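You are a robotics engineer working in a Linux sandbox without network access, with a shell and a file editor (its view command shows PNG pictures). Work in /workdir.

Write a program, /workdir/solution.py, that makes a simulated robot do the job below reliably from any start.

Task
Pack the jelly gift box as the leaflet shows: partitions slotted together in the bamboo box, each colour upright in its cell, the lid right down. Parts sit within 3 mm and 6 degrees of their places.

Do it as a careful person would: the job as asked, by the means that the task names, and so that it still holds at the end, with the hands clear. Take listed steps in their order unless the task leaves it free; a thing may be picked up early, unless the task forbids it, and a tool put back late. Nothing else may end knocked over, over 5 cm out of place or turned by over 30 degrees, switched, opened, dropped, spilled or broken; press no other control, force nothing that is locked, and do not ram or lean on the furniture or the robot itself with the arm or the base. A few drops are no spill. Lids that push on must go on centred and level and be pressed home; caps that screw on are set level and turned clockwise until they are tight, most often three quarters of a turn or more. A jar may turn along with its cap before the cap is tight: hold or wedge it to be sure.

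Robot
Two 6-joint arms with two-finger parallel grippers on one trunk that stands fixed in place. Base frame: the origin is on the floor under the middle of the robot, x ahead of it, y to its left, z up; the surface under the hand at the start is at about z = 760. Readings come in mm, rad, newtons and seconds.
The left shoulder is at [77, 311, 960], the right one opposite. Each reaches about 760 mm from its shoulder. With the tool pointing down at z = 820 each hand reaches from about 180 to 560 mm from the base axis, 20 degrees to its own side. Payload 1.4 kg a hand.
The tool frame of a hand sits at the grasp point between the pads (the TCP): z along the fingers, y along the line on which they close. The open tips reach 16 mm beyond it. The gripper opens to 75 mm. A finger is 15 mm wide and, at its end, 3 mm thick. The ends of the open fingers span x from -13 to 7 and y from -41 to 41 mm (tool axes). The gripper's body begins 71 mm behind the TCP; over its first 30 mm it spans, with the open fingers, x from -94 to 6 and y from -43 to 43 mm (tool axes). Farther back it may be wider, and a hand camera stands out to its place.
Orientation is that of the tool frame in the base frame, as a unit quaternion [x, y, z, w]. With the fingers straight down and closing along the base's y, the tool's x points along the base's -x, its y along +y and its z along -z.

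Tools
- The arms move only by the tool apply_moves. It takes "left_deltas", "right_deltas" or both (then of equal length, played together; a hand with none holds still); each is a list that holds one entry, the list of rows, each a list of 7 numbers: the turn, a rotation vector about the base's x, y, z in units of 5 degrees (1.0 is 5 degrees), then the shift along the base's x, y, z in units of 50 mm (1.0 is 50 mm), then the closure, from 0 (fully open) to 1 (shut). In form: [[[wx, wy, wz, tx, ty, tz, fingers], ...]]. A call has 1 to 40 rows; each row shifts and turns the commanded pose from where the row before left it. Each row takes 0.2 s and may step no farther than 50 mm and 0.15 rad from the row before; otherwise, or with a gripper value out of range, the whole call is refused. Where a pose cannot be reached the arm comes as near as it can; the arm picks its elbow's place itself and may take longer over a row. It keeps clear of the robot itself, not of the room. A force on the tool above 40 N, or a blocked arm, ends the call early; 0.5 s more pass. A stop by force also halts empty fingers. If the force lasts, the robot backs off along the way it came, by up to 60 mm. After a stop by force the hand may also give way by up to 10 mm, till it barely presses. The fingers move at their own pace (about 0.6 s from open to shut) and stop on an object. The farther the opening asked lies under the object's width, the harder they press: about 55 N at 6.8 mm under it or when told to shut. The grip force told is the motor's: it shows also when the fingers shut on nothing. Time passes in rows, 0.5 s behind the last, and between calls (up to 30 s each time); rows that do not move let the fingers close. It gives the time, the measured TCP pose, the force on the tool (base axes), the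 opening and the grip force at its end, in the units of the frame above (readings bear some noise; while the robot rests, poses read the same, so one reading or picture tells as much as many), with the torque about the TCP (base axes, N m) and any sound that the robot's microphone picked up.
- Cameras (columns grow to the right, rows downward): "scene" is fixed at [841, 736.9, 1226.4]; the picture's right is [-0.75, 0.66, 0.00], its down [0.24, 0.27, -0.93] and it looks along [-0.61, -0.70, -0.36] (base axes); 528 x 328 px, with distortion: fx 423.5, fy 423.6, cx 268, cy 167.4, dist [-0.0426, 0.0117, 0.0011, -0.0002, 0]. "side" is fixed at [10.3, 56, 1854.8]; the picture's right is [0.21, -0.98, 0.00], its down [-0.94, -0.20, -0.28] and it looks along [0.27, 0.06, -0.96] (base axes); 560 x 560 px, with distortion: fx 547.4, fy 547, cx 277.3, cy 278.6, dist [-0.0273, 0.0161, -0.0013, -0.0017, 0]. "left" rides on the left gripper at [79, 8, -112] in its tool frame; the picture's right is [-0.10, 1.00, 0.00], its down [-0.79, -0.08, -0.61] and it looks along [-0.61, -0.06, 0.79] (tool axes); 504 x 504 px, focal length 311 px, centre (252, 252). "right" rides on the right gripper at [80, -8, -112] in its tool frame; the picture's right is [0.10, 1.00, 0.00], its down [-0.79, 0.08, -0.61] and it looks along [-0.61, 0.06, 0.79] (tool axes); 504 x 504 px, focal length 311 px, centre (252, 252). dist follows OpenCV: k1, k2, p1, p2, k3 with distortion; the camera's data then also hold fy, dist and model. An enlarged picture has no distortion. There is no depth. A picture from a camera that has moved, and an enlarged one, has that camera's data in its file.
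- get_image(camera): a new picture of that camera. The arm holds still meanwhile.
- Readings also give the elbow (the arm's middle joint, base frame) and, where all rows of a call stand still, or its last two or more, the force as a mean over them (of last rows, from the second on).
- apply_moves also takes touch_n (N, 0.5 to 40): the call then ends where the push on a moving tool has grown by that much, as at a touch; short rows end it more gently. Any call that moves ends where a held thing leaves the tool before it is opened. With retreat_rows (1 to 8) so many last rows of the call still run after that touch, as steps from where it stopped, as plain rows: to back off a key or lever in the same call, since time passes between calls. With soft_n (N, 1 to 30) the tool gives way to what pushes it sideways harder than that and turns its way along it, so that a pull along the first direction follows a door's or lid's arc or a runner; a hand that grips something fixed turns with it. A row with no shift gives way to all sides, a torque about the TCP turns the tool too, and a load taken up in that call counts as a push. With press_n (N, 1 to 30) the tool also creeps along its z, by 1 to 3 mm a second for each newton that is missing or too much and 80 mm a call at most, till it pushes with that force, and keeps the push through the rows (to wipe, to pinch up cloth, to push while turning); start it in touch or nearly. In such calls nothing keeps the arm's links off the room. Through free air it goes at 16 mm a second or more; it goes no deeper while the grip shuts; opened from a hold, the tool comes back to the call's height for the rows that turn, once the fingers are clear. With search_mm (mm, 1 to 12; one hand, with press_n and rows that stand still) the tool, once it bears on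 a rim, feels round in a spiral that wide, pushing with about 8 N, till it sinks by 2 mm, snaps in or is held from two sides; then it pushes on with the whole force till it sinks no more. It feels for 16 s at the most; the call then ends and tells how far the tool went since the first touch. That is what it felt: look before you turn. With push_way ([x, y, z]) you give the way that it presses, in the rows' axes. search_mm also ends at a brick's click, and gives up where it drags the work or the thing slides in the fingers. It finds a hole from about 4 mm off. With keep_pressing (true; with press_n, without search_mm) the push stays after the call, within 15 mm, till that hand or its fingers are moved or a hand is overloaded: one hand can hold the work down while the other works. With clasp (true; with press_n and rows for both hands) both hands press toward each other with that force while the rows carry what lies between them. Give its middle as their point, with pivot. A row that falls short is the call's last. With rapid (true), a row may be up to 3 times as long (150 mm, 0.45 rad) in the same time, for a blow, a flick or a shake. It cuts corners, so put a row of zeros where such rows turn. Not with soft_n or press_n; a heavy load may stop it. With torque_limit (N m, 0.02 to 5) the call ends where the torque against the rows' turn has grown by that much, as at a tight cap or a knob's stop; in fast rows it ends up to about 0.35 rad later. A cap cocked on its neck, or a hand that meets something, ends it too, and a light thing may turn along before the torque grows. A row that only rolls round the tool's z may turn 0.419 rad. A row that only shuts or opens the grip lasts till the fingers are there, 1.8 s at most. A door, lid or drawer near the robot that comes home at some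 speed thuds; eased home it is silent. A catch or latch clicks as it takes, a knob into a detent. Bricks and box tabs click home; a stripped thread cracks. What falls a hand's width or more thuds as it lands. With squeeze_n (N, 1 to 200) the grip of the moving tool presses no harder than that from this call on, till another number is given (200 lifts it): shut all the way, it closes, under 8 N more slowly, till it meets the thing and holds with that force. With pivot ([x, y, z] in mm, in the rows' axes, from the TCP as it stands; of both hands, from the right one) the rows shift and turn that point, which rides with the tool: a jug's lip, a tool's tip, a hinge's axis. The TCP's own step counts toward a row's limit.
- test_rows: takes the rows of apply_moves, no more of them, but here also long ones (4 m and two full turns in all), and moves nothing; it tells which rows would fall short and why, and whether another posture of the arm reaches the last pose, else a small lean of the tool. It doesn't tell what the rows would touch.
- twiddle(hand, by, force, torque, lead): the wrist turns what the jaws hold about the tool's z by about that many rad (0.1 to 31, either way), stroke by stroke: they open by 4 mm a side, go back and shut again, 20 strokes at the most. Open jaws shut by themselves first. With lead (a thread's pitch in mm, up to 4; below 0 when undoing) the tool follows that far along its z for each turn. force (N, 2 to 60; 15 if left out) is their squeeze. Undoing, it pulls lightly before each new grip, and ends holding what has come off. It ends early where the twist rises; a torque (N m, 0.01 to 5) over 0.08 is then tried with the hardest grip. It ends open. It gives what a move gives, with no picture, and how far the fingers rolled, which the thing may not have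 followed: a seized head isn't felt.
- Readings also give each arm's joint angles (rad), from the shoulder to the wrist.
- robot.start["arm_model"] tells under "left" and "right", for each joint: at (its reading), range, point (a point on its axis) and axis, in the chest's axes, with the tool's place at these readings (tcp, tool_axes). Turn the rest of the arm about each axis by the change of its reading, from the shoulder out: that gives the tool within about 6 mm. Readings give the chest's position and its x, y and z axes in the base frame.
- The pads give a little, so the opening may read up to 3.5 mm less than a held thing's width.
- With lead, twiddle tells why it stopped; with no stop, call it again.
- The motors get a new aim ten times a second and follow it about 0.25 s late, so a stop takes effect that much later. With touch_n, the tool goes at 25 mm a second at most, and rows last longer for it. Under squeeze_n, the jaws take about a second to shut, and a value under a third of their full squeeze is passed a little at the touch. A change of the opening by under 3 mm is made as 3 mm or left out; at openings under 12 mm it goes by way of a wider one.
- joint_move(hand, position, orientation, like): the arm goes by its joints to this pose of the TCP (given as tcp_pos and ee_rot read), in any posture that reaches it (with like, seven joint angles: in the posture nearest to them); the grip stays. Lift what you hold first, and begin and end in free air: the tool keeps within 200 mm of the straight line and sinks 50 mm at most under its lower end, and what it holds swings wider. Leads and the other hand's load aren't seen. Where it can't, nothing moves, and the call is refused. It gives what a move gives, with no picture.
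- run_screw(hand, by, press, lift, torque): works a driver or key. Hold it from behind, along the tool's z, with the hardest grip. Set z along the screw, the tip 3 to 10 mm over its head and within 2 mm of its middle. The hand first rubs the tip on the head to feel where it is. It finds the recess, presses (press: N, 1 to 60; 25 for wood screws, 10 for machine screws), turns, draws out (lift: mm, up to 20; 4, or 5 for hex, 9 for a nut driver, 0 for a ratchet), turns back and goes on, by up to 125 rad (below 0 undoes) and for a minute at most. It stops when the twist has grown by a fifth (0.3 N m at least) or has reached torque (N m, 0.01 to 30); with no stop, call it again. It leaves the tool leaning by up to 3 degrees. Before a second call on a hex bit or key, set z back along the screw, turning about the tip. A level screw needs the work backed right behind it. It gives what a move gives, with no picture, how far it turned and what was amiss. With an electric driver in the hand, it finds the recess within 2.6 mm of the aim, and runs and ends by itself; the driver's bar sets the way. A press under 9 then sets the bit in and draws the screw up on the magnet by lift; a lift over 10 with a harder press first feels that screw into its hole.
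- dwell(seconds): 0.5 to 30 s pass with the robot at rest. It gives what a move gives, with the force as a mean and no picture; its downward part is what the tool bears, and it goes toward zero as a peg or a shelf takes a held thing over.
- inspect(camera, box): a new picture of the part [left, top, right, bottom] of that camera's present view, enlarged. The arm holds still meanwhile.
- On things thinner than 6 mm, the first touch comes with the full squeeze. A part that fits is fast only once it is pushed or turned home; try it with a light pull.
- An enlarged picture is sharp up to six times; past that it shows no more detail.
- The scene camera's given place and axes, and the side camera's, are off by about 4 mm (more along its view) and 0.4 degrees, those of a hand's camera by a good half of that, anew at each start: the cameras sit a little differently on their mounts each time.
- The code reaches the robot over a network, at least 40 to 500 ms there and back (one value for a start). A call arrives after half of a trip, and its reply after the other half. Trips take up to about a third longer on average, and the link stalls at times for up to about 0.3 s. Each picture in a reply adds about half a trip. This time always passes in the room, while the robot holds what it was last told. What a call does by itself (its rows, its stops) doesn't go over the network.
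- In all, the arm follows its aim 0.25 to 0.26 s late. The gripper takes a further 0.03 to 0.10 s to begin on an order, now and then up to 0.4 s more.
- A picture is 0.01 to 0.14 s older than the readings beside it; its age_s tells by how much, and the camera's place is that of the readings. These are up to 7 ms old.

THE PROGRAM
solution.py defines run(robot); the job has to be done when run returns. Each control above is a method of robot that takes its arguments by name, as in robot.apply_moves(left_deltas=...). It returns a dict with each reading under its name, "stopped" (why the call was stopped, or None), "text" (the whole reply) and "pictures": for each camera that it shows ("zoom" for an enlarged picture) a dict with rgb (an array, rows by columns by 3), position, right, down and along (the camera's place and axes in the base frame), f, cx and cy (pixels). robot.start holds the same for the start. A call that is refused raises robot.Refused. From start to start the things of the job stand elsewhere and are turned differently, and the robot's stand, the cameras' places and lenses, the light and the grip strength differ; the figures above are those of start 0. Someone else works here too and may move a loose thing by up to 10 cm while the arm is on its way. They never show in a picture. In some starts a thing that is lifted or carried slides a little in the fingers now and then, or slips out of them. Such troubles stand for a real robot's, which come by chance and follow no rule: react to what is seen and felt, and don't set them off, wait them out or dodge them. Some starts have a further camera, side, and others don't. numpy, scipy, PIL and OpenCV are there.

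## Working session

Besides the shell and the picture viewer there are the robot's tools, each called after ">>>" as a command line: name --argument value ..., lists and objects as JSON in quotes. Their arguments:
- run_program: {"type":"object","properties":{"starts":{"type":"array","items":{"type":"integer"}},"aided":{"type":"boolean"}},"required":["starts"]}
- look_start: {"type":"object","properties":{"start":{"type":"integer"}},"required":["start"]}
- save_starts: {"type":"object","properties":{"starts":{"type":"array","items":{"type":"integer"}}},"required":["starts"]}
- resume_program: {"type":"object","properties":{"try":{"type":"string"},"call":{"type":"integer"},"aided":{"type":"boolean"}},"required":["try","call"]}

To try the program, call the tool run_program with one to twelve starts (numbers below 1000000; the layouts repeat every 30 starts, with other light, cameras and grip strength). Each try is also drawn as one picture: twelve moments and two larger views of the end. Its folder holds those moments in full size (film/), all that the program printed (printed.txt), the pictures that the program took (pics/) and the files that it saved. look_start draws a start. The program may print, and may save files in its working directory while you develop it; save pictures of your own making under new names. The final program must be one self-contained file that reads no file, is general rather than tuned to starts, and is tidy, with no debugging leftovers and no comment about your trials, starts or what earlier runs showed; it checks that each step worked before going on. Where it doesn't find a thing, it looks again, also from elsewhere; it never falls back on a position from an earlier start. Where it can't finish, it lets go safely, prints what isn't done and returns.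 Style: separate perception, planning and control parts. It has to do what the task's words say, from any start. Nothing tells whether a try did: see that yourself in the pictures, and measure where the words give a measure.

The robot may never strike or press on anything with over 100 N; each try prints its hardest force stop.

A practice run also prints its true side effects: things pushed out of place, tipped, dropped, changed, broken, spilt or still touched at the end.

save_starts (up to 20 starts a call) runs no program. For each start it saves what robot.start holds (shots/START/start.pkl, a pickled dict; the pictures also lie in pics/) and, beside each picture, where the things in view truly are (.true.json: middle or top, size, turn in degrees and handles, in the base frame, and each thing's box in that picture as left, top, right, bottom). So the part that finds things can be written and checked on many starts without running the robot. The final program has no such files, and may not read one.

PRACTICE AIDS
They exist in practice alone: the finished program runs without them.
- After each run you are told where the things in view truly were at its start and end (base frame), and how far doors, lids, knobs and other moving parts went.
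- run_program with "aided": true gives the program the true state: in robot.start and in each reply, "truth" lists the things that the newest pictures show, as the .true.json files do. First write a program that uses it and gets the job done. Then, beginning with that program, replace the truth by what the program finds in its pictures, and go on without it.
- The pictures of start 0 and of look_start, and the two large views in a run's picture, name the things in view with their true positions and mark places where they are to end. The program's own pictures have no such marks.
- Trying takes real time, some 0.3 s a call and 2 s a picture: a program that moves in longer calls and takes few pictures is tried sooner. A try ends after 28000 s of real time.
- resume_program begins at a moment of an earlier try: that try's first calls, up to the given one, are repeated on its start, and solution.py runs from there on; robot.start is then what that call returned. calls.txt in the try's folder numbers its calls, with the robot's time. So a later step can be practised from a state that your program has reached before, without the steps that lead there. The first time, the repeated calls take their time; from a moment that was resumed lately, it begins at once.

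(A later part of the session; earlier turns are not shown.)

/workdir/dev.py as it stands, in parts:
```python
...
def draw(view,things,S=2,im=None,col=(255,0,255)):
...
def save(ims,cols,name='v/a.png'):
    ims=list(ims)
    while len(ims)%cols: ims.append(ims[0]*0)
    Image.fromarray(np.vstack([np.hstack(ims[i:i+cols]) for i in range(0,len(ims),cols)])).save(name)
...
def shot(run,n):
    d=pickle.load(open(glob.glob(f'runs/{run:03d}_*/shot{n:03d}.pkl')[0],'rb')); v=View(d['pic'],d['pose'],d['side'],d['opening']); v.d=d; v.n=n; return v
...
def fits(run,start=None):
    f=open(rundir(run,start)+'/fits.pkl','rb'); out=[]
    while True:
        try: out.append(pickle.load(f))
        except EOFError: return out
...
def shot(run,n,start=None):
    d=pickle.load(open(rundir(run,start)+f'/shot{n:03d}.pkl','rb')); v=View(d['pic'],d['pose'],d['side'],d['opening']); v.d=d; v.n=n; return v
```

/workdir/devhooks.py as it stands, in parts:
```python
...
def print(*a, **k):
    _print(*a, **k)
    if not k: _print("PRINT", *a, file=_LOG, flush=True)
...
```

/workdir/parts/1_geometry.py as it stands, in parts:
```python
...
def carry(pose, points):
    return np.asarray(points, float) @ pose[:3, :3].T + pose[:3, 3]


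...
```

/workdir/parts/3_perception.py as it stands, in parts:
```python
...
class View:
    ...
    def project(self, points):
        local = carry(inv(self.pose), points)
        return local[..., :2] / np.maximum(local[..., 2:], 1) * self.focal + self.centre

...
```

```bash
cd /workdir && cat parts/6_job.py; cat devhooks.py build.py ed.py
```

```text
# ======================================================================================
# The job
# ======================================================================================

# For each kind of part: where it is looked for first, from the box's first place, and the
# height of what it stands on.
STORES = {LONG: (-100, -270, BOARD), SHORT: (-140, -270, BOARD), LID: (30, -270, BOARD), CUP: (-75, 260, TRAY)}

# How uncertain a part's pose is: where it was spotted, in the hand, and where it was set in.
ON_THE_TABLE = {LONG: spread(3, 3, 2, 0.3, 0.3, 1), SHORT: spread(3, 3, 2, 0.3, 0.3, 1),
                CUP: spread(3, 3, 2, 0.3, 0.3, 0.1), LID: spread(3, 3, 2, 1.5, 1.5, 1)}
IN_THE_HAND = {LONG: spread(1.5, 1.5, 1, 0.5, 0.5, 0.7), SHORT: spread(1.5, 1.5, 1, 0.5, 0.5, 0.7),
               CUP: spread(2, 2, 0.02, 0.3, 1, 0.1), LID: spread(2, 2, 1, 2, 1, 2)}
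IN_THE_BOX = {LONG: spread(0.3, 0.3, 3, 1, 2, 0.2), SHORT: spread(0.3, 0.3, 3, 1, 3, 0.3),
              CUP: spread(3, 3, 0.5, 1, 1, 0.1), LID: spread(1, 1, 3, 2, 2, 1)}
ATTEMPTS = 8


class Job:
    def __init__(self, robot):
        self.left, self.right = Arm(robot, "left"), Arm(robot, "right")
        self.arm = None             # the arm at work; the other one is parked
        self.box = Thing("box", BOX)
        self.home = None            # where the box stood at first
        self.todo, self.packed = packing_list(), []
        self.load = None            # the part in the hand
        self.held = None            # its pose in the hand
        self.origin = None          # where it was taken from

    # ---- Arms and looks ----

    def park(self, arm):
        side = 1 if arm is self.left else -1
        arm.travel(hand_pose((280, 400 * side, TABLE + 190), -0.2 * side, 5 * DEG))

    def use(self, arm):
        if arm is not self.arm:
            self.park(self.left if arm is self.right else self.right)
            self.arm = arm

    def arms_for(self, part):
        return [self.left, self.right] if part.shape is CUP else [self.right, self.left]

    def look_at(self, point, distance, swing=0.0, pitch_degrees=0):
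        pose = viewpoint(self.arm, np.r_[point[:2], TABLE + 20], distance, swing, pitch_degrees)
        if pose is None:
            return None
        self.arm.travel(pose)
        return self.arm.look()

    # ---- The box ----

    def contents(self):
        return [Thing(part.name, part.shape, self.box.pose @ part.seat) for part in self.packed]

    def like_box(self, pose):
        """Of the two poses in which the box looks the same, the one nearer to the last."""
        turned = self.box.pose is not None and abs(wrap(yaw_of(pose) - yaw_of(self.box.pose))) > np.pi / 2
        return pose @ flat(0, 0, 0, np.pi * turned)

    def find_box(self):
        last = [] if self.box.pose is None else [self.box.pose[:2, 3]]
        for point in last + [(460, -40), (520, 40), (400, -120), (400, 60), (540, -140), (320, 0)]:
            view = self.look_at(point, 330)
            pose = view and spot_box(view, point)
            if pose is not None:
                self.box.pose = at_height(levelled(self.like_box(pose)), TABLE)
                return
        raise Trouble("the box was not found")

    def track_box(self, view, others=()):
        """Brings the box's pose up to date from a close view of it."""
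        guess, others = at_height(levelled(self.box.pose), TABLE), self.contents() + list(others)
        pose = refit(view, BOX, guess, spread(4, 4, 2, 0.4, 0.4, 2), others, reach=16)
        if pose is None:
            self.find_box()
            raise Trouble("the box was not where it had been")
        self.box.pose = pose

    def sight_box(self, arm):
        self.use(arm)
        sightings = []
        for pose in calibration_views(arm.chain, self.box.pose, 6):
            if arm.reaches(pose):
                arm.travel(pose)
                view = arm.look()
                seen = spot_box(view, self.box.pose[:2, 3])
                if seen is not None:
                    sightings.append((arm, arm.reading, arm.slack, inv(view.pose) @ self.like_box(seen)))
        return sightings

    def calibrate(self):
        """Looks at the box from many postures, to learn where hands and cameras truly are."""
        for _ in range(3):
            self.use(self.right)
            self.find_box()
            right, left = self.sight_box(self.right), self.sight_box(self.left)
            if min(len(left), len(right)) >= 4:
                pose, errors, scatter = calibrate([self.left, self.right], left + right, self.box.pose)
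                log("calibrated", len(right), len(left), show(pose), "%.2f" % scatter) #DEV
                if scatter < 2.5:
                    self.box.pose = pose
                    for arm in errors:
                        arm.correct(errors[arm])
                    return
        raise Trouble("the looks at the box do not agree")

    def box_is_handy(self):
        return all(at_ease(self.arms_for(part)[0], part.shape, self.box.pose @ part.seat) for part in self.todo)

    def pull_box(self, goal):
        """Pinches the box's end wall and slides the box over the table."""
        arm = self.right
        self.use(arm)
        arm.grip(26)
        grip = next((grip for grip in BOX_GRIPS if arm.reaches(at_height(self.box.pose @ grip, TRANSIT), goal @ grip)), None)
        if grip is None:
            raise Trouble("the box is out of reach")
        arm.travel(raised(self.box.pose @ grip, 45))
        self.track_box(arm.look())
        self.descend(self.box.pose @ grip)
        arm.grip(0, 40)
        log("box pinched", arm.opening) #DEV
        if 4 < arm.opening < 9:
            arm.slide(at_height(goal, self.box.pose[2, 3]) @ grip, 5)
            self.box.pose = arm.pose @ inv(grip)
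        arm.grip(26)
        arm.lift(35)

    # ---- Taking a part ----

    def search(self, part):
        """Looks for such parts. Gives the places where they stand, view by view."""
        self.use(self.arms_for(part)[0])
        *store, z = STORES[part.shape]
        for aside in [(0, 0), (-60, 0), (60, 90), (60, -90), (-60, 90), (-60, -90)]:
            point = self.home + store + aside
            view = self.look_at(point, 320)
            places = view and spot(view, part, point, 170, z, [self.box])
            if places:
                yield sorted(places, key=lambda place: norm(place[:2, 3] - self.box.pose[:2, 3]))

    def fetch(self, part):
        """Finds a part and takes it by a grip that suits its seat."""
        self.use(self.arms_for(part)[0])
        self.arm.grip(HANDLING[part.shape].opening)
        for places in self.search(part):
            plan = plan_transfer(self.arms_for(part), part.shape, places, self.box.pose @ part.seat)
            if plan is not None:
                return self.pick(part, *plan, HANDLING[part.shape].opening)
            self.use(self.arms_for(part)[0])
        raise Trouble("no %s was found within reach" % part.name)

    def descend(self, pose):
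        self.arm.settle(raised(pose, 16), 2.0, tries=3)
        self.arm.slide(pose, 3)

    def pick(self, part, arm, start, grip, opening):
        self.use(arm)
        arm.grip(opening)
        arm.travel(raised(start @ grip, 45))
        view = arm.look()
        part.pose = refit(view, part.shape, start, ON_THE_TABLE[part.shape], (), 12)
        if part.pose is None:
            raise Trouble("the %s is not where it was" % part.name)
        shift = self.room_for_shorts(view, part) if part.shape is LONG else 0
        self.descend(part.pose @ grip)
        log("at grip", arm.lag[:3]) #DEV
        self.held = inv(grip)
        self.held[[0, 2], 3] = (inv(arm.pose) @ part.pose)[[0, 2], 3]
        arm.grip(0, HANDLING[part.shape].squeeze)
        log("gripped", arm.opening, arm.lag[:3]) #DEV
        self.load, self.origin = part, part.pose
        self.check_hold()
        if shift:
            log("board shift", shift) #DEV
            arm.slide(flat(shift + 4, 0, 0) @ part.pose @ grip, 3)
            arm.slide(flat(shift, 0, 0) @ part.pose @ grip, 3)
            self.origin = arm.pose @ self.held
        arm.lift(30, 4)
        self.check_hold()
        self.track_load(arm.look())

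    def room_for_shorts(self, view, long_partition):
        """How far the board must go out, led by its long partition, to free the short ones from
        the robot's body."""
        if self.box.covers(long_partition.pose[:3, 3], 0):
            return 0
        shorts = spot(view, Thing("short partition", SHORT), long_partition.pose[:2, 3], 120, BOARD, [long_partition])
        for shift in range(0, 40, 10):
            if all(suited(self.arm, SHORT, flat(shift, 0, 0) @ short, STRIP_GRIPS[1], 2.0) is not None for short in shorts):
                return shift
        return 40

    def check_hold(self):
        least, most = HANDLING[self.load.shape].widths
        if not least < self.arm.opening < most:
            part, self.load = self.load, None
            self.arm.grip(HANDLING[part.shape].release)
            raise Trouble("the %s is not in the hand" % part.name)

    def track_load(self, view):
        """Brings the pose of the part in the hand up to date."""
        pose = refit(view, self.load.shape, self.arm.pose @ self.held, IN_THE_HAND[self.load.shape])
        if pose is None:
            raise Trouble("the %s is not seen in the hand" % self.load.name)
        log("held moved", show(inv(self.held) @ inv(self.arm.pose) @ pose)) #DEV
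        self.load.pose, self.held = pose, inv(self.arm.pose) @ pose

    # ---- Setting it in ----

    def carry_over(self):
        """Carries the load over its seat. Gives the seat, turned as the load will sit in it."""
        arm, part, handling = self.arm, self.load, HANDLING[self.load.shape]
        seat = suited(arm, part.shape, self.box.pose @ part.seat, inv(self.held), room=0.5)
        if seat is None:
            raise Trouble("the seat of the %s is out of reach" % part.name)
        above = at_height(seat @ handling.hover, handling.carry_height) @ inv(self.held)
        back = flat(above[0, 3] - arm.pose[0, 3], 0, 0) @ at_height(arm.pose, above[2, 3])
        if part.shape is LID and back[0, 3] < arm.pose[0, 3] - 30 and arm.reaches(back):
            arm.travel(back, back[2, 3])
        arm.travel(above, above[2, 3])
        return inv(self.box.pose) @ seat

    def line_up(self, seat, within):
        """Brings the load to its hover, by eye."""
        arm, part = self.arm, self.load
        half = part.shape.corners[:, 0].max()
        for attempt in range(6):
            self.check_hold()
            view = arm.look()
            self.track_load(view)
            self.track_box(view, [part])
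            goal = self.box.pose @ seat @ HANDLING[part.shape].hover @ inv(self.held)
            ends = carry(self.held, [(-half, 0, 0), (half, 0, 0)])
            log("line up %.1f" % arm.miss(goal, ends), show(inv(self.box.pose @ seat) @ part.pose)) #DEV
            if arm.miss(goal, ends) < within + 0.15 * attempt:
                return
            arm.settle(goal, within, ends, tries=4)
        raise Trouble("the %s does not come to rest over its seat" % part.name)

    def lower(self, pose, step, allowed):
        """Slides the load to a pose, and checks that it was not held up on the way."""
        self.arm.slide(pose @ inv(self.held), step)
        log("lowered", self.arm.lag * [1, 1, 1, 1e3, 1e3, 1e3], self.arm.force) #DEV
        self.check_hold()
        if -self.arm.lag[2] > allowed:
            raise Trouble("the %s is held up" % self.load.name)

    def slot_in(self, seat):
        """One end goes into its groove first and feels for its back, then the other end follows."""
        self.line_up(seat, 0.9)
        shape, seat = self.load.shape, self.box.pose @ seat
        self.lower(seat @ entry(shape, -1.25, 17.5, 26.5), 2, 3)
        self.lower(seat @ entry(shape, 2.5, 17.5, 26.5), 1, 4)
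        self.lower(seat @ entry(shape, 2.5, 12, 12), 2, 5)
        self.lower(seat @ entry(shape, 2, -4, -4), 2, 8)

    def stand_in(self, seat):
        """Once the cup stands on the floor its height is known, and a look tells its place exactly."""
        for attempt in range(4):
            self.line_up(seat, 1.0)
            self.lower(raised(self.box.pose @ seat, -2), 1.5, 10)
            view = self.arm.look()
            self.track_box(view, [Thing("cup", CUP, self.arm.pose @ self.held)])
            guess = self.box.pose @ at_height(inv(self.box.pose) @ self.arm.pose @ self.held, FLOOR)
            self.held = inv(self.arm.pose) @ guess
            self.track_load(view)
            log("standing", show(inv(self.box.pose @ seat) @ self.load.pose)) #DEV
            if offset(self.load, self.box.pose @ seat)[0] < 1.5 + 0.2 * attempt:
                return
            self.arm.lift(8, 3)

    def cover(self, seat):
        self.line_up(seat, 1.0)
        self.lower(raised(self.box.pose @ seat, -8), 2, 14)

    def let_go(self):
        self.arm.grip(HANDLING[self.load.shape].release)
        self.load = None
        self.arm.lift(35, 4)

    def inspect(self, part):
        """Looks from the side at a part that was set in. Gives its pose, or None."""
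        seat = self.box.pose @ part.seat
        across = wrap(yaw_of(seat) + np.pi / 2 - bearing(self.arm.chain, seat[:3, 3]), np.pi)
        view = self.look_at(seat[:3, 3], 290 if part.shape is LID else 220, across * (part.shape is not CUP), 15)
        if view is None:
            raise Trouble("there is no view of the %s" % part.name)
        self.track_box(view, [Thing(part.name, part.shape, seat)])
        return refit(view, part.shape, self.box.pose @ part.seat, IN_THE_BOX[part.shape])

    def is_seated(self, part):
        aside, high = offset(part, self.box.pose @ part.seat)
        log("seated %.1f %.1f" % (aside, high), show(inv(self.box.pose @ part.seat) @ part.pose)) #DEV
        return aside < 2.3 and high < 2.5

    # ---- The steps in their order ----

    def pack(self, part):
        set_in = False
        for attempt in range(ATTEMPTS):
            try:
                log("=====", part.name, attempt) #DEV
                if self.load is None and not set_in:
                    self.fetch(part)
                if self.load is not None:
                    seat = self.carry_over()
                    {CUP: self.stand_in, LID: self.cover}.get(part.shape, self.slot_in)(seat)
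                    set_in = True
                    self.let_go()
                part.pose = self.inspect(part)
                if part.pose is None:
                    set_in = False
                    raise Trouble("the %s is not in its seat" % part.name)
                if self.is_seated(part):
                    return
                plan = plan_transfer([self.arm], part.shape, [part.pose], self.box.pose @ part.seat)
                self.pick(part, *plan, HANDLING[part.shape].release)
            except Trouble as trouble:
                print("Trying again:", trouble)
                self.arm.lift(25, 4)
        raise Trouble("the %s could not be packed" % part.name)

    def run(self):
        self.calibrate()
        self.home = self.box.pose[:2, 3].copy()
        if not self.box_is_handy():
            self.pull_box(near_place(next(self.search(self.todo[0]))[0]))
            self.calibrate()
        while self.todo:
            self.pack(self.todo[0])
            self.packed.append(self.todo.pop(0))
        self.park(self.arm)


def run(robot):
    job = Job(robot)
    try:
        job.run()
    except Trouble as trouble:
        print("Stopped:", trouble)

import pickle, sys
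np.set_printoptions(precision=1, suppress=True, linewidth=200)
SHOTS = []
_LOG = open("log.txt", "w")
NAMES = {BOX: "BOX", CUP: "CUP", LID: "LID", LONG: "LONG", SHORT: "SHORT"}
TRUE = {BOX: "bamboo box", CUP: "jelly cup", LID: "clear lid", LONG: "long partition", SHORT: "short partition"}
def log(*a): print(*a, file=_LOG, flush=True)
_print = print
def print(*a, **k):
    _print(*a, **k)
    if not k: _print("PRINT", *a, file=_LOG, flush=True)
def keep(view, arm, reply):
    view.n = len(SHOTS)
    SHOTS.append(1)
    pic = reply["pictures"][arm.side]
    view.truth = reply.get("truth")
    pickle.dump(dict(pic=pic, pose=view.pose, side=arm.side, opening=arm.opening, tool=arm.pose, truth=reply.get("truth"),
                     time=reply.get("time_s"), errors=arm.errors), open("shot%03d.pkl" % view.n, "wb"))
def note(view, shape, fit, guess):
    pickle.dump((view.n, NAMES[shape], fit.pose, guess, fit.support, fit.count), open("fits.pkl", "ab"))
    c = carry(fit.pose, [0, 0, shape.corners[:, 2].max() / 2]); tr = ""
    T = [t for t in view.truth or [] if t["name"].endswith(TRUE[shape])]
    if T:
        t = min(T, key=lambda t: norm(c - t["centre"])); tr = "err %s yaw %s tilt %s" % (c - t["centre"], t["yaw"], t["tilt"])
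    if fit.support > .6 or sys._getframe(2).f_code.co_name != "spot": log("    #%d %s" % (view.n, NAMES[shape]), show(fit.pose), "%.2f %d" % (fit.support, fit.count), tr)
def show(T): return np.r_[T[:3,3],np.degrees(gap(T,levelled(T))[3:5]),np.degrees(yaw_of(T))]
import glob,sys,re
# build.py [final | job file]
final='final' in sys.argv
parts=sorted(glob.glob('parts/[0-9]*.py'))
extra=[a for a in sys.argv[1:] if a.endswith('.py')]
src=''.join(open(p).read() for p in parts)
if final: src=''.join(l for l in src.splitlines(True) if '#DEV' not in l)
else: src+=open('devhooks.py').read()+''.join(open(p).read() for p in extra)
compile(src,'solution.py','exec'); open('solution.py','w').write(src); print(len(src.splitlines()),'lines')
def sub(f,a,b,n=1):
    f='/workdir/parts/'+{1:'1_geometry',2:'2_shapes',3:'3_perception',4:'4_planning',5:'5_control',6:'6_job'}[f]+'.py' if isinstance(f,int) else f
    s=open(f).read(); assert s.count(a)>=1,(f,a); assert n==0 or s.count(a)==1,('many',a); open(f,'w').write(s.replace(a,b))
```

```bash
cd /workdir && cat rep.py sh.py dev.py reach.py m.py; ls; ls runs | tail -30
```

```text
# rep.py run : one line per part, and the true result
import sys,glob,re,pickle,numpy as np
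for d in sorted(glob.glob(f'/workdir/runs/{int(sys.argv[1]):03d}_start*'),key=lambda d:int(d.split('start')[1])):
    try: L=open(d+'/log.txt').read()
    except FileNotFoundError: continue
    o=[]
    for l in L.splitlines():
        if l.startswith('calibrated'): o.append('cal'+l.split()[1]+l.split()[2]+':'+l.split()[-1])
        elif l.startswith('====='): w=l.split(); o.append('|'+w[1][:3]+(w[-1] if w[-1]!='0' else ''))
        elif l.startswith('seated'): w=l.split(); o.append(w[1]+'/'+w[2])
        elif l.startswith('PRINT'): o.append('<'+l[6:].replace('Trying again: ','').replace('the ','').replace('partition ','')[:60]+'>')
        elif l.startswith(('board shift','box pinched','SHORT','EVENT')): o.append('['+l+']')
        elif l.startswith('held moved'):
            v=np.array(re.findall(r'-?[\d.]+',l),float)
            if np.abs(v[:3]).max()>2 or np.abs(v[3:]).max()>2: o.append('(slid %s)'%v)
    print(d.split('_')[-1],len(glob.glob(d+'/shot*')),'pics',' '.join(o))
    # things that jumped between pictures
    last={}; ev=[]
    for f in sorted(glob.glob(d+'/shot*.pkl')):
        T=pickle.load(open(f,'rb'))['truth'] or []
        for t in T:
            if t['name'] in('jelly cup','short partition'):
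                if t['tilt']>15 and ('tilt',t['name']) not in last: last['tilt',t['name']]=1; ev.append(f"#{f[-7:-4]} {t['name']} tilt {t['tilt']} at {t['centre']}")
                continue
            c=np.array(t['centre']); p=last.get(t['name'])
            if p is not None and np.linalg.norm(c[:2]-p[:2])>6 and abs(c[2]-p[2])<5 and c[2]<805: ev.append(f"#{f[-7:-4]} {t['name']} {c-p}")
            last[t['name']]=c
    if ev: print('     moved:','; '.join(ev))
# sh.py run[:start] cols scale shots...   draws shots with their fits
from dev import *
r=[int(x) for x in sys.argv[1].split(':')]+[None]; cols=int(sys.argv[2]); S=float(sys.argv[3]); F=fits(r[0],r[1]); ims=[]
for a in sys.argv[4:]:
    raw=a.endswith('r'); n=int(a.rstrip('r')); v=shot(r[0],n,r[1]); im=draw(v,[],S)
    if not raw:
        for f in F:
            if f[0]==n: draw(v,[(globals()[f[1]],f[2])],S,im,(0,255,0) if f[4]>.65 else (255,0,255))
    im=np.ascontiguousarray(im[:int(380*S)]); cv2.putText(im,str(n),(5,18),0,.6,(255,255,0),2); ims.append(im)
save(ims,cols)
import glob,pickle,json,sys,time
from PIL import Image
for _f in sorted(glob.glob('/workdir/parts/[0-9]*.py')): exec(compile(open(_f).read(),_f,'exec'))
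np.set_printoptions(precision=2,suppress=True,linewidth=200)
def campose(p): return frame(Rotation.from_matrix(np.c_[p['right'],p['down'],p['along']]).as_matrix(),p['position'])
def toolpose(r,h): return frame(Rotation.from_quat(r[h+'_ee_rot']).as_matrix(),r[h+'_tcp_pos'])
def draw(view,things,S=2,im=None,col=(255,0,255)):
    if im is None:
        im=view.rgb.copy(); im[view.masked]=im[view.masked]*.7+40
        im=cv2.resize(im.astype(np.uint8),None,fx=S,fy=S,interpolation=cv2.INTER_CUBIC)
    for sh,T in things:
        P=sh.points[~sh.hides(carry(inv(T),view.pose[:3,3]),sh.points)]
        for u in (view.project(carry(T,P))+.5)*S-.5:
            if 0<=u[0]<im.shape[1]-1 and 0<=u[1]<im.shape[0]-1: cv2.circle(im,(int(round(u[0])),int(round(u[1]))),1 if S>2 else 0,col,-1)
    return im
def save(ims,cols,name='v/a.png'):
    ims=list(ims)
    while len(ims)%cols: ims.append(ims[0]*0)
    Image.fromarray(np.vstack([np.hstack(ims[i:i+cols]) for i in range(0,len(ims),cols)])).save(name)
def show(T): return np.r_[T[:3,3],np.degrees(gap(T,levelled(T))[3:5]),np.degrees(yaw_of(T))]
def shot(run,n):
    d=pickle.load(open(glob.glob(f'runs/{run:03d}_*/shot{n:03d}.pkl')[0],'rb')); v=View(d['pic'],d['pose'],d['side'],d['opening']); v.d=d; v.n=n; return v
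def truth(v,name): return [flat(*t['centre'][:2],t['foot_top_z'][0],t['yaw']*DEG) for t in v.d['truth'] if t['name']==name]
def crop(v,things,point,half=40,S=6):
    im=draw(v,things,S); u=((v.project(np.array(point,float))+.5)*S).astype(int); h=half*S
    im=np.pad(im,((h,h),(h,h),(0,0))); u=np.clip(u,0,504*S); return im[u[1]:u[1]+2*h,u[0]:u[0]+2*h]
def face(v,T,xs,zs,y,S,axis='xz',step=2):
    x,z=np.meshgrid(np.arange(xs[0],xs[1],1/S),np.arange(zs[1],zs[0],-1/S))
    P={'xz':[x,x*0+y,z],'xy':[x,z,x*0+y],'yz':[x*0+y,x,z]}[axis]
    im=np.clip(sample(v.rgb,v.project(carry(T,np.dstack(P))),cv2.INTER_CUBIC),0,255).astype(np.uint8).copy()
    for a in range(-130,130,step):
        for b in range(-70,70,step): cv2.circle(im,(int((a-xs[0])*S),int((zs[1]-b)*S)),1 if a%10==0 and b%10==0 else 0,(255,255,0),-1)
    return im
def note(*a): pass
def log(*a): print(*a)
def fits(run,start=None):
    f=open(rundir(run,start)+'/fits.pkl','rb'); out=[]
    while True:
        try: out.append(pickle.load(f))
        except EOFError: return out
def rundir(run,start=None): return glob.glob(f'/workdir/runs/{run:03d}_start{"*" if start is None else start}')[0]
def shot(run,n,start=None):
    d=pickle.load(open(rundir(run,start)+f'/shot{n:03d}.pkl','rb')); v=View(d['pic'],d['pose'],d['side'],d['opening']); v.d=d; v.n=n; return v
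from vis0 import *
import json
D=R.from_quat([0,1,0,0])
def E(yaw,pitch): return (R.from_euler('z',yaw,degrees=True)*R.from_euler('y',-pitch,degrees=True)*D).as_matrix()
def things(s):
    T={}
    for c in ('scene','side','left','right'):
        for t in json.load(open(f'shots/{s}/pics/000_{c}.true.json'))['things']: T[(t['name'],tuple(t['centre']))]=t
    return list(T.values())
def ok(c,p,yaw,pitch,lift=30):
    b=c.pt[0]; a=np.arctan2(p[1]-b[1],p[0]-b[0]); sg=c.ax[0][2]
    q=np.array([a*sg,0.7,1.2,1.0,1.57,np.clip((a-np.radians(yaw))*sg,-2,2)])
    for dz in (0,lift):
        q,e=c.ik(mk(E(yaw,pitch),np.array(p)+[0,0,dz]),q,margin=0.07)
        if e>.1 or q[2]<0.3: return False
    return True
def minp(c,p,yaws,lift=30):
    for pitch in range(0,56,5):
        if any(ok(c,p,y,pitch,lift) for y in yaws): return pitch
    return 99
if __name__=='__main__':
  for s in range(20):
    st=pickle.load(open(f'shots/{s}/start.pkl','rb')); C={h:Chain(st,h) for h in ('left','right')}; Th=things(s)
    get=lambda n:[t for t in Th if t['name']==n]
    b=get('bamboo box')[0]; B=boxT(*b['centre'][:2],b['yaw']); by=b['yaw']; Rr=C['right']
    o=f"{s:2d} box {b['centre'][:2]} {by}"
    o+=' long %d/%d'%tuple(minp(Rr,ap(B,np.array([d,0,32.])),[by+180]) for d in (26,78))
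    o+=' short '+str([minp(Rr,ap(B,np.array([d,-26,32.])),[by+90]) for d in (-52,0,52)])
    o+=' pickL %d'%minp(Rr,np.array(get('long partition')[0]['centre'])+[0,-26,16],[90,-90])
    o+=' pickS '+str([minp(Rr,np.array(t['centre'])+[0,0,16],[90]) for t in get('short partition')][:1])
    l=get('clear lid')[0]; o+=' lid %d %d'%(minp(Rr,l['centre'][:2]+[830],[(l['yaw']+90)%180-90+k for k in (0,180,-180)],40),minp(Rr,ap(B,np.array([0,0,70.])),[by+180],40))
    print(o)
    o='     '
    for h in C:
        c=C[h]; az=lambda p:np.degrees(np.arctan2(p[1]-c.pt[0][1],p[0]-c.pt[0][0]))
        P=[ap(B,np.array([x,y,42.])) for y in (-26,26) for x in (-78,-26,26,78)]
        o+=h[0]+' cells '+' '.join('%2d'%minp(c,p,[az(p)]) for p in P)
        P=[np.array(t['centre'])+[0,0,19] for t in get('jelly cup')]
        o+=' tray '+' '.join('%2d'%minp(c,p,[az(p)]) for p in P)+' | '
    print(o)
import sys,numpy as np,cv2
from PIL import Image
# m.py out cols size files...
out,cols,size=sys.argv[1],int(sys.argv[2]),int(sys.argv[3])
ims=[]
for f in sys.argv[4:]:
    im=np.array(Image.open(f).convert('RGB')); s=size/max(im.shape[:2])
    im=cv2.resize(im,None,fx=s,fy=s,interpolation=cv2.INTER_CUBIC if s>1 else cv2.INTER_AREA)
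    c=np.zeros((size,size,3),np.uint8); c[:im.shape[0],:im.shape[1]]=im[:size,:size]
    cv2.putText(c,f.split('/')[-1][:-4],(5,18),0,0.55,(255,255,0),1)
    ims.append(c)
while len(ims)%cols: ims.append(np.zeros_like(ims[0]))
Image.fromarray(np.vstack([np.hstack(ims[i:i+cols]) for i in range(0,len(ims),cols)])).save(out)
an1.py
an2.py
an3.py
an4.py
an5.py
an6.py
an7.py
an8.py
an9.py
arm0.py
body.pkl
build.py
dev.py
devhooks.py
ed.py
exp2.py
exp3.py
exp4.py
fit7.pkl
g1.py
g2.py
g3.py
kin.py
m.py
mont.py
parts
pics
reach.py
rep.py
runs
sh.py
shots
solution.py
start0
t1.py
t2.py
t3.py
t4.py
t5.py
t6.py
v
vis0.py
002_start1
004_start0
005_start0
006_start0
007_start0
007_start4
007_start9
008_start4
009_start4
010_start9
011_start9
012_start9
013_start9
014_start9
015_start9
016_start0
016_start9
017_start0
017_start9
018_start0
019_start0
020_start2
021_start0
021_start16
021_start18
021_start19
021_start2
021_start5
```

```bash
cd /workdir && python rep.py 21; grep -n -A40 "===== long partition 0" runs/021_start16/log.txt | cut -c1-200 | head -60
```

```text
start0 131 pics cal66:0.88 |lon 0.5/1.4 |sho 0.2/0.8 |sho 0.1/1.3 |sho 0.1/0.6 |red (slid [ 4.9 -1.  -0.   0.  -0.8 -0. ]) (slid [-2.7  0.1 -0.  -0.   0.6 -0. ]) 1.2/0.1 |pur (slid [ 3.  -0.9  0.  -0.  -0.2  0. ]) 0.3/0.0 |gre (slid [ 3.1 -0.9  0.   0.1 -0.3 -0. ]) 0.8/0.1 |ora (slid [ 3.5 -0.9  0.   0.1 -0.5 -0. ]) 0.8/0.1 |ora (slid [ 2.6 -1.   0.   0.  -0.4 -0. ]) 1.3/0.1 |gre 1.3/0.0 |pur (slid [ 3.1 -0.9  0.   0.1 -0.3 -0. ]) 1.4/0.1 |red 1.0/0.1 |lid 1.7/0.8
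     moved: #007 clear lid [-30.  -3.   0.]
start2 45 pics cal66:1.34 |lon [board shift 40] 0.2/1.2 |sho <short is not where it was> |sho1 (slid [-2.7  0.  -0.2 -0.  -0.2  0.1]) <short is held up> |sho2 <short is held up> |sho3 <short is held up> |sho4 <short is held up> |sho5 <short is held up> |sho6 <short is held up> |sho7 <short is held up> <Stopped: short could not be packed>
     moved: #015 clear lid [25.  3.  0.]; #015 partition board [26.  2.  0.]
start5 125 pics cal65:0.94 [box pinched 6.6] cal66:1.13 |lon 0.2/1.3 |sho (slid [-2.7 -0.  -0.2 -0.  -0.2 -0. ]) <short is held up> |sho1 0.1/0.6 |sho (slid [-2.6  0.  -0.2 -0.  -0.1  0. ]) <short is held up> |sho1 <short is held up> |sho2 <short is held up> |sho3 0.1/0.5 |sho (slid [-2.7  0.  -0.2 -0.  -0.1  0. ]) <short is held up> |sho1 <short is held up> |sho2 0.5/1.0 |red 1.6/0.1 |pur (slid [ 6.6 -0.   0.  -0.1 -0.4  0. ]) (slid [-3.5  0.4 -0.   0.   0.7  0. ]) (slid [-2.5  0.3 -0.   0.   0.4  0. ]) 0.7/0.1 |gre <green cup is not seen in hand> |gre1 (slid [ 5.5 -0.3  0.  -0.1  0.4 -0. ]) 4.9/0.2 (slid [ 5.   0.1  0.   0.  -0.4 -0. ]) |gre2 (slid [-3.7  0.4 -0.   0.   0.6  0. ]) 0.7/0.1 |ora (slid [ 4.4  0.1  0.  -0.   0.2 -0. ]) (slid [-4.4  0.7 -0.  -0.   0.7  0. ]) <a pose is out of reach> |ora1 <a pose is out of reach> <Stopped: a pose is out of reach>
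     moved: #014 bamboo box [-154.    5.    0.]
start16 44 pics cal66:0.94 [box pinched 6.6] cal66:1.17 |lon <long is not where it was> |lon1 <long is not where it was> |lon2 <long is not where it was> |lon3 <long is not where it was> |lon4 <long is not where it was> |lon5 <long is not where it was> |lon6 <long is not where it was> |lon7 <long is not where it was> <Stopped: long could not be packed>
     moved: #015 bamboo box [-50.   8.   0.]
start18 64 pics cal66:0.93 [box pinched 6.5] cal66:1.08 |lon <long is held up> |lon1 <long is held up> |lon2 (slid [-2.7 -0.2 -0.7  0.  -0.4  0.2]) <long is held up> |lon3 <long is held up> |lon4 <long is held up> |lon5 <long is held up> |lon6 <long is held up> |lon7 <long is held up> <Stopped: long could not be packed>
     moved: #015 bamboo box [-92. -16.   0.]
start19 62 pics cal66:0.80 |lon 0.3/1.3 |sho 0.1/0.5 |sho 0.2/0.7 |sho 0.1/0.7 |red (slid [ 5.8 -1.1 -0.   0.  -0.7 -0. ]) (slid [-2.7  0.  -0.   0.   0.7  0. ]) 0.9/0.0 |pur (slid [ 6.  -1.1  0.   0.  -0.5 -0. ]) <purple cup is not seen in hand> |pur1 <purple cup is not seen in hand> |pur2 <purple cup is not seen in hand> |pur3 <purple cup is not seen in hand> |pur4 <purple cup is not seen in hand> |pur5 <purple cup is not seen in hand> |pur6 <purple cup is not seen in hand> |pur7 <purple cup is not seen in hand> <Stopped: purple cup could not be packed>
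33:===== long partition 0
34-    #28 LONG [ 377.8 -411.1  765.2   -0.    -0.   -93.5] 1.00 108 err [-0.2 -2.1 -0.8] yaw -94.0 tilt 0
35-    #28 LONG [ 555.2 -275.   765.6   -0.    -0.   -89.7] 0.70 72 err [177.2 134.   -0.4] yaw -94.0 tilt 0
36-    #29 LONG [ 555.5 -270.5  766.7   -0.     0.    89.3] 0.18 14 err [177.5 138.5   0.7] yaw -94.0 tilt 0
37-PRINT Trying again: the long partition is not where it was
38-===== long partition 1
39-    #30 LONG [ 378.  -410.9  765.1   -0.     0.   -93.5] 1.00 108 err [ 0.  -1.9 -0.9] yaw -94.0 tilt 0
40-    #30 LONG [ 555.5 -287.9  765.8   -0.     0.   -89.7] 0.69 76 err [177.5 121.1  -0.2] yaw -94.0 tilt 0
41-    #31 LONG [ 554.6 -287.6  765.9   -0.    -0.    90.2] 0.20 16 err [176.6 121.4  -0.1] yaw -94.0 tilt 0
42-PRINT Trying again: the long partition is not where it was
43-===== long partition 2
44-    #32 LONG [ 378.2 -410.6  765.2   -0.     0.   -93.5] 1.00 108 err [ 0.2 -1.6 -0.8] yaw -94.0 tilt 0
45-    #32 LONG [ 555.4 -274.7  766.2   -0.     0.   -89.7] 0.65 67 err [177.4 134.3   0.2] yaw -94.0 tilt 0
46-    #33 LONG [ 555.1 -270.4  767.7    0.    -0.    89.4] 0.23 18 err [177.1 138.6   1.7] yaw -94.0 tilt 0
47-PRINT Trying again: the long partition is not where it was
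48-===== long partition 3
49-    #34 LONG [ 378.6 -410.4  765.7   -0.    -0.   -93.4] 1.00 108 err [ 0.6 -1.4 -0.3] yaw -94.0 tilt 0
50-    #34 LONG [ 556.3 -273.9  765.9    0.     0.   -89.6] 0.67 69 err [178.3 135.1  -0.1] yaw -94.0 tilt 0
51-    #35 LONG [ 555.3 -270.7  766.8   -0.     0.    90. ] 0.12 8 err [177.3 138.3   0.8] yaw -94.0 tilt 0
52-PRINT Trying again: the long partition is not where it was
53-===== long partition 4
54-    #36 LONG [ 378.2 -410.1  765.5   -0.    -0.   -93.5] 0.97 105 err [ 0.2 -1.1 -0.5] yaw -94.0 tilt 0
55-    #36 LONG [ 556.6 -273.3  765.7   -0.    -0.   -89.8] 0.63 62 err [178.6 135.7  -0.3] yaw -94.0 tilt 0
56-    #36 LONG [ 556.8 -253.4  765.4    0.    -0.   -89.8] 0.72 67 err [178.8 155.6  -0.6] yaw -94.0 tilt 0
57-    #37 LONG [ 558.3 -247.6  764.3   -0.     0.   -89.9] 0.26 19 err [180.3 161.4  -1.7] yaw -94.0 tilt 0
58-PRINT Trying again: the long partition is not where it was
59-===== long partition 5
60-    #38 LONG [ 378.4 -409.9  765.7    0.    -0.   -93.4] 0.94 101 err [ 0.4 -0.9 -0.3] yaw -94.0 tilt 0
61-    #38 LONG [ 556.3 -273.8  766.     0.     0.   -89.7] 0.68 71 err [178.3 135.2  -0. ] yaw -94.0 tilt 0
62-    #39 LONG [ 557.7 -270.4  766.7   -0.     0.    89.7] 0.16 13 err [179.7 138.6   0.7] yaw -94.0 tilt 0
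63-PRINT Trying again: the long partition is not where it was
64-===== long partition 6
65-    #40 LONG [ 378.3 -410.8  765.4   -0.     0.   -93.5] 1.00 108 err [ 0.3 -1.8 -0.6] yaw -94.0 tilt 0
66-    #40 LONG [ 556.2 -277.5  765.6    0.     0.   -89.6] 0.64 67 err [178.2 131.5  -0.4] yaw -94.0 tilt 0
67-    #40 LONG [ 555.7 -253.4  765.9    0.     0.   -89.6] 0.74 69 err [177.7 155.6  -0.1] yaw -94.0 tilt 0
68-    #41 LONG [ 558.2 -247.2  764.9   -0.     0.   -89.7] 0.26 19 err [180.2 161.8  -1.1] yaw -94.0 tilt 0
69-PRINT Trying again: the long partition is not where it was
70-===== long partition 7
71-    #42 LONG [ 378.4 -410.   765.6    0.    -0.   -93.4] 1.00 108 err [ 0.4 -1.  -0.4] yaw -94.0 tilt 0
72-    #42 LONG [ 556.3 -264.1  766.    -0.    -0.   -89.8] 0.72 71 err [178.3 144.9  -0. ] yaw -94.0 tilt 0
73-    #43 LONG [ 557.4 -268.2  766.4    0.     0.   -90.3] 0.23 19 err [179.4 140.8   0.4] yaw -94.0 tilt 0
```

View /workdir/start0/pics/000_side.png

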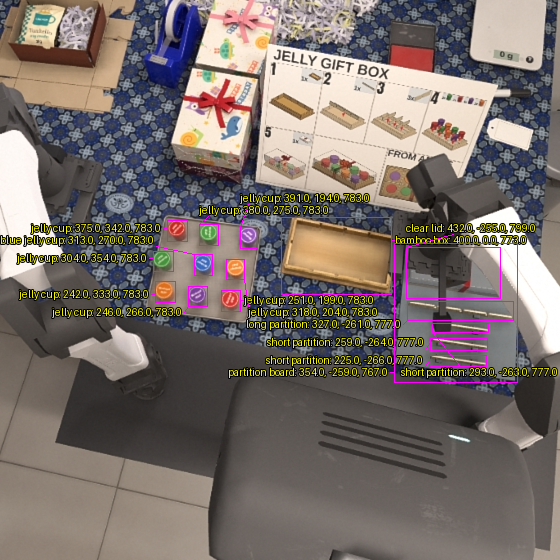

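```bash
cd /workdir && python sh.py 21:16 2 1.5 28 29 && grep -h "LONG\|SHORT" runs/021_start{0,2,5,18,19}/log.txt | awk '{for(i=1;i<=NF;i++) if($i=="err"){print $2, $(i-2)}}' | sort | uniq -c | sort -k2,2 -k3,3n | awk '{printf "%s:%s:%s ", $2,$3,$1}'
```

```text
LONG:0.65:1 LONG:0.69:1 LONG:0.76:1 LONG:0.77:3 LONG:0.78:7 LONG:0.79:1 LONG:0.80:4 LONG:0.81:3 LONG:0.82:4 LONG:0.83:3 LONG:0.84:1 LONG:0.86:2 LONG:0.89:3 LONG:0.90:4 LONG:0.91:2 LONG:0.92:11 LONG:0.94:4 LONG:0.96:1 LONG:0.97:5 LONG:0.98:1 LONG:0.99:1 LONG:1.00:6 SHORT:0.11:1 SHORT:0.60:1 SHORT:0.63:1 SHORT:0.65:1 SHORT:0.67:2 SHORT:0.69:1 SHORT:0.70:1 SHORT:0.72:1 SHORT:0.73:2 SHORT:0.76:2 SHORT:0.78:1 SHORT:0.79:3 SHORT:0.82:4 SHORT:0.85:2 SHORT:0.87:1 SHORT:0.88:7 SHORT:0.89:2 SHORT:0.91:5 SHORT:0.92:2 SHORT:0.93:6 SHORT:0.94:13 SHORT:0.95:2 SHORT:0.96:11 SHORT:0.97:9 SHORT:1.00:50 
```

View /workdir/v/a.png

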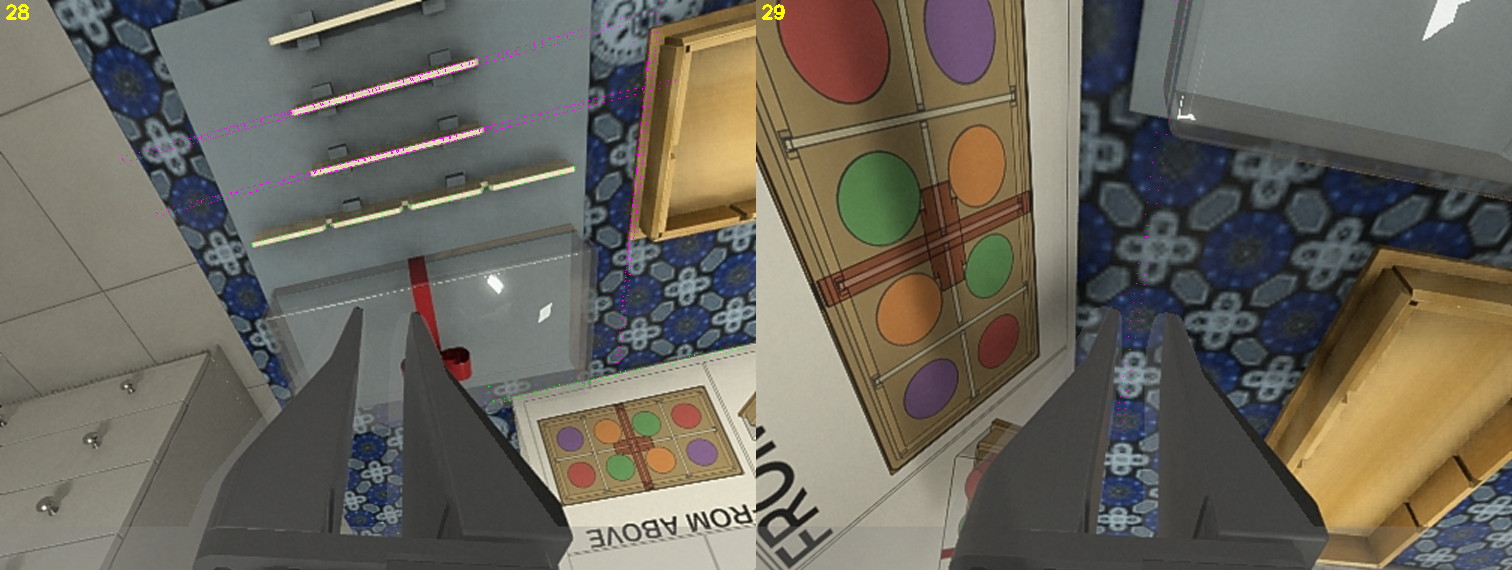

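```bash
cd /workdir && grep -A32 "===== short partition 1" runs/021_start2/log.txt | cut -c1-170 | head -50; echo; grep -A60 "===== long partition 0" runs/021_start18/log.txt | cut -c1-170 | head -62
```

```text
===== short partition 1
    #23 SHORT [ 251.7 -368.7  765.6   -0.    -0.   -89.3] 1.00 56 err [15.7  0.3 -0.4] yaw -89.0 tilt 0
    #23 SHORT [ 217.7 -368.7  765.7    0.    -0.   -89.4] 1.00 56 err [15.7  1.3 -0.3] yaw -89.0 tilt 0
    #23 SHORT [ 183.8 -369.2  765.8   -0.     0.   -89.4] 1.00 56 err [-18.2   0.8  -0.2] yaw -89.0 tilt 0
    #24 SHORT [ 250.4 -367.5  765.9   -0.    -0.   -89.4] 0.92 49 err [14.4  1.5 -0.1] yaw -89.0 tilt 0
stroke 1.3 [ 0.2 -1.1  1.9 -9.4 -3.7 -5.5]
at grip [ 0.5 -1.4 -0.1]
gripped 1.9 [ 0.5 -1.   0.2]
    #25 SHORT [ 253.4 -368.5  796.9   -0.6   -0.4  -89.3] 0.94 30 err [-18.6   1.6  -0.1] yaw -89.0 tilt 1
held moved [-1.4  1.3  0.  -0.1 -0.1 -0.1]
    #26 SHORT [378.5 -58.2 842.3   0.    4.4   0.6] 0.67 22 err [-13.6   1.8   1.3] yaw 1.0 tilt 4
held moved [-2.7  0.  -0.2 -0.  -0.2  0.1]
    #26 BOX [ 382.6 -108.4  759.6    0.2    0.3  -89.6] 0.98 177 err [-11.3   2.6   0.1] yaw -89.0 tilt 0
line up 14.3 [-4.1 -1.4 77.5 -0.2  4.1  0.2]
stroke 1.9 [-1.4  0.8  0.2  1.5  3.7  7.1]
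stroke 0.7 [ 0.4  0.4  0.7 -2.5 -2.4  1.3]
    #27 SHORT [380.8 -56.9 795.5   0.4   5.2   0.4] 0.82 27 err [-14.2   2.1   1.5] yaw 1.0 tilt 5
held moved [-0.1  0.  -0.  -0.  -0.  -0. ]
    #27 BOX [ 382.4 -108.3  759.7    0.2    0.1  -89.6] 1.00 130 err [-11.5   2.6   0.2] yaw -89.0 tilt 0
line up 0.5 [-1.4 -0.4 30.6  0.2  5.   0. ]
lowered [-0.2 -0.1 -5.2 -0.3 -2.7  0.9] [1.3 0.4 4.6]
PRINT Trying again: the short partition is held up
===== short partition 2
    #28 SHORT [381.9 -56.8 840.2   0.2   4.9   0.6] 0.79 26 err [-13.2   1.2   2.2] yaw 1.0 tilt 5
held moved [ 0.  0. -0. -0. -0.  0.]
    #28 BOX [ 383.4 -109.6  760.8    0.1    0.1  -89.7] 0.98 147 err [-10.6   1.4   1.3] yaw -89.0 tilt 0
line up 12.9 [-1.3  1.  74.3  0.2  4.8  0.2]
stroke 0.9 [-0.3  0.6 -1.6 -2.8  1.1 -2.5]
stroke 0.5 [ 0.3 -0.1  0.1 -4.6  3.   3.5]
    #29 SHORT [381.4 -57.6 796.8   0.3   4.8   0.3] 0.88 29 err [-13.7   1.3   0.8] yaw 0.0 tilt 4
held moved [-0.1  0.   0.   0.   0.  -0. ]
    #29 BOX [ 382.3 -108.7  759.7    0.2    0.1  -89.6] 1.00 129 err [-11.7   2.2   0.2] yaw -89.0 tilt 0
line up 1.1 [-0.7 -0.8 31.9  0.2  4.7 -0.1]

===== long partition 0
    #28 LONG [ 466.4 -230.3  765.7   -0.    -0.   -90. ] 1.00 108 err [-10.6 -10.3  -0.3] yaw -89.0 tilt 0
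    #28 LONG [ 522.7 -237.8  766.    -0.     0.   -90. ] 0.65 70 err [ 45.7 -17.8  -0. ] yaw -89.0 tilt 0
    #28 LONG [ 523.  -264.3  766.1    0.     0.   -89.8] 0.76 82 err [ 46.  -44.3   0.1] yaw -89.0 tilt 0
    #29 LONG [ 465.2 -228.6  764.4   -0.1   -0.    89.9] 1.00 76 err [-11.8  -8.6  -1.6] yaw -89.0 tilt 0
    #29 SHORT [ 399.1 -229.4  766.6    0.     0.   -90.4] 0.96 53 err [-9.9 -8.4  0.6] yaw -89.0 tilt 0
    #29 SHORT [ 365.5 -229.6  766.2   -0.     0.   -90.4] 1.00 39 err [-9.5 -8.6  0.2] yaw -89.0 tilt 0
    #29 SHORT [ 432.2 -229.4  766.5   -0.     0.   -90.2] 0.96 53 err [-10.8  -8.4   0.5] yaw -89.0 tilt 0
    #29 SHORT [638.1 -87.2 765.9  -0.   -0.  -89.1] 0.63 32 err [195.1 133.8  -0.1] yaw -89.0 tilt 0
stroke 2.0 [ 1.9  0.3  0.1 -5.2 -0.2  0.3]
at grip [-0.2 -1.   0.5]
gripped 2.1 [-0.3 -0.8  0.5]
    #30 LONG [ 464.7 -228.1  794.1   -0.4   -0.1   89.7] 1.00 31 err [-11.3  -8.    0.1] yaw -89.0 tilt 0
held moved [ 0.8  0.5  0.2 -0.   0.1 -0.1]
    #31 LONG [470.3  39.1 840.6  -2.7  -0.   89.6] 0.90 28 err [-3.7 -5.4  0.6] yaw -89.0 tilt 3
held moved [ 0.1 -0.  -0.1 -0.  -0.  -0. ]
    #31 BOX [471.1  38.9 759.7   0.   -0.  -90.6] 1.00 132 err [-3.9 -5.1  0.2] yaw -90.0 tilt 0
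line up 13.6 [ 0.2  0.7 75.9 -0.   2.7  0.2]
stroke 3.5 [ 0.9  3.2  0.9  4.3 -9.9  0.7]
stroke 1.3 [-1.2 -0.4 -0.4 -4.4 -0.8 -0.1]
stroke 1.3 [-0.7  0.7  1.6  4.7  5.2 -2.1]
stroke 1.7 [ 1.1  0.9  1.1  1.4 -6.6  0. ]
    #32 LONG [469.7  35.4 793.8  -2.4   0.4  89.6] 0.90 28 err [-6.2 -6.1 -0.2] yaw -90.0 tilt 2
held moved [-1.2 -0.1 -0.6 -0.  -0.2  0.1]
    #32 BOX [468.8  39.8 758.8   0.   -0.1 -90.4] 1.00 130 err [-6.2 -4.2 -0.7] yaw -90.0 tilt 0
line up 3.4 [-4.4 -1.  30.   0.5  2.5  0. ]
stroke 1.1 [-0.7 -0.5  2.2  1.   1.7 -0. ]
stroke 1.3 [ 0.5  0.7  2.2  2.5 -2.3 -2.3]
stroke 2.3 [-1.2 -0.8 -4.8 -3.2  3.6 -2.4]
stroke 0.7 [ 0.3  0.4  1.4 -0.6 -2.5 -0.8]
    #33 LONG [468.2  38.3 793.3  -2.5   0.   89.6] 0.90 28 err [-5.8 -6.2  0.3] yaw -90.0 tilt 2
held moved [ 0.2  0.  -0.2 -0.  -0.   0. ]
    #33 BOX [468.8  40.  759.    0.   -0.1 -90.4] 1.00 129 err [-6.2 -4.  -0.5] yaw -90.0 tilt 0
line up 1.1 [-1.6  0.6 29.3  0.1  2.5  0.1]
lowered [-0.5 -0.2 -2.9 -2.3  1.9  1.7] [1.  0.1 3.4]
lowered [-1.   2.  -4.1  1.   0.8  9. ] [-5.3 -5.4  0.3]
PRINT Trying again: the long partition is held up
===== long partition 1
    #34 LONG [469.1  41.2 842.4  -2.5  -0.4  89.6] 0.94 29 err [-3.  -5.3  1.4] yaw -90.0 tilt 2
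held moved [ 0.1 -0.  -0.2 -0.  -0.  -0.1]
    #34 BOX [471.3  40.1 760.6   0.1  -0.1 -90.5] 1.00 132 err [-3.7 -4.9  1.1] yaw -90.0 tilt 0
line up 14.1 [ 1.2  2.1 76.9 -0.4  2.6  0.1]
stroke 3.7 [ 1.4  2.5  5.7  6.8 -7.7  5.4]
stroke 1.9 [-0.4  0.4 -5.7 -6.6  4.4 -4.8]
stroke 1.7 [ 0.6  0.4  4.6  1.9 -5.2  0.3]
stroke 1.1 [-0.6 -0.4 -2.1 -2.   1.9  1.8]
    #35 LONG [471.6  39.6 798.3  -2.3  -0.2  89.5] 0.94 29 err [-5.4 -6.   0.3] yaw -90.0 tilt 2
held moved [ 0.2  0.  -0.2 -0.  -0.  -0. ]
    #35 BOX [468.9  40.1 758.9   0.   -0.1 -90.4] 1.00 131 err [-6.1 -4.9 -0.6] yaw -90.0 tilt 0
line up 3.1 [-0.5 -2.7 34.4 -0.2  2.4 -0.1]
stroke 2.3 [-1.7 -1.2 -1.3  2.1  3.2 -1.5]
stroke 0.8 [ 0.   0.9 -0.2 -1.2 -2.7 -1.1]
    #36 LONG [468.8  38.1 795.   -2.4   0.1  89.7] 0.91 29 err [-6.2 -5.5  0. ] yaw -90.0 tilt 2
held moved [ 0.2  0.  -0.1 -0.  -0.   0. ]
    #36 BOX [468.9  40.1 758.9   0.   -0.1 -90.4] 1.00 129 err [-6.1 -5.  -0.6] yaw -90.0 tilt 0
line up 0.8 [-1.9  0.1 31.1  0.1  2.4  0.1]
lowered [-1.  -0.5 -3.  -4.4  2.4  2. ] [ 0.7 -0.4  2.1]
PRINT Trying again: the long partition is held up
===== long partition 2
    #37 LONG [470.1  40.  845.2  -2.3  -0.8  89.2] 0.91 29 err [-5.  -4.6  0.2] yaw -90.0 tilt 2
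held moved [ 0.1 -0.  -0.1 -0.  -0.  -0. ]
```

```bash
cd /workdir && cat > t7.py <<'E'
from dev import *
ims=[]
for st,ns in ((2,(25,26,27)),(18,(30,32,36))):
    F=fits(21,st)
    for n in ns:
        v=shot(21,n,st)
        f=[f for f in F if f[0]==n and f[1] in('LONG','SHORT')][0]; sh=globals()[f[1]]
        half=sh.corners[:,0].max()
        # visible end = nearer to the camera
        e=[carry(f[2],[s*half,0,20]) for s in (1,-1)]
        print(st,n,[v.project(p) for p in e])
        im=draw(v,[(sh,f[2])],2,col=(255,0,255))[:500,300:760]
        ims.append(np.ascontiguousarray(im))
save(ims,3)
E
python t7.py
```

```text
2 25 [array([243.38, 278.87]), array([269.8 ,  54.64])]
2 26 [array([243.97, 275.46]), array([270.82,  44.26])]
2 27 [array([244. , 275.3]), array([270.94,  43.78])]
18 30 [array([240.8 , 294.91]), array([ 346.32, -274.94])]
18 32 [array([241.07, 293.98]), array([ 346.59, -295.13])]
18 36 [array([241.12, 293.73]), array([ 344.9 , -286.25])]
```

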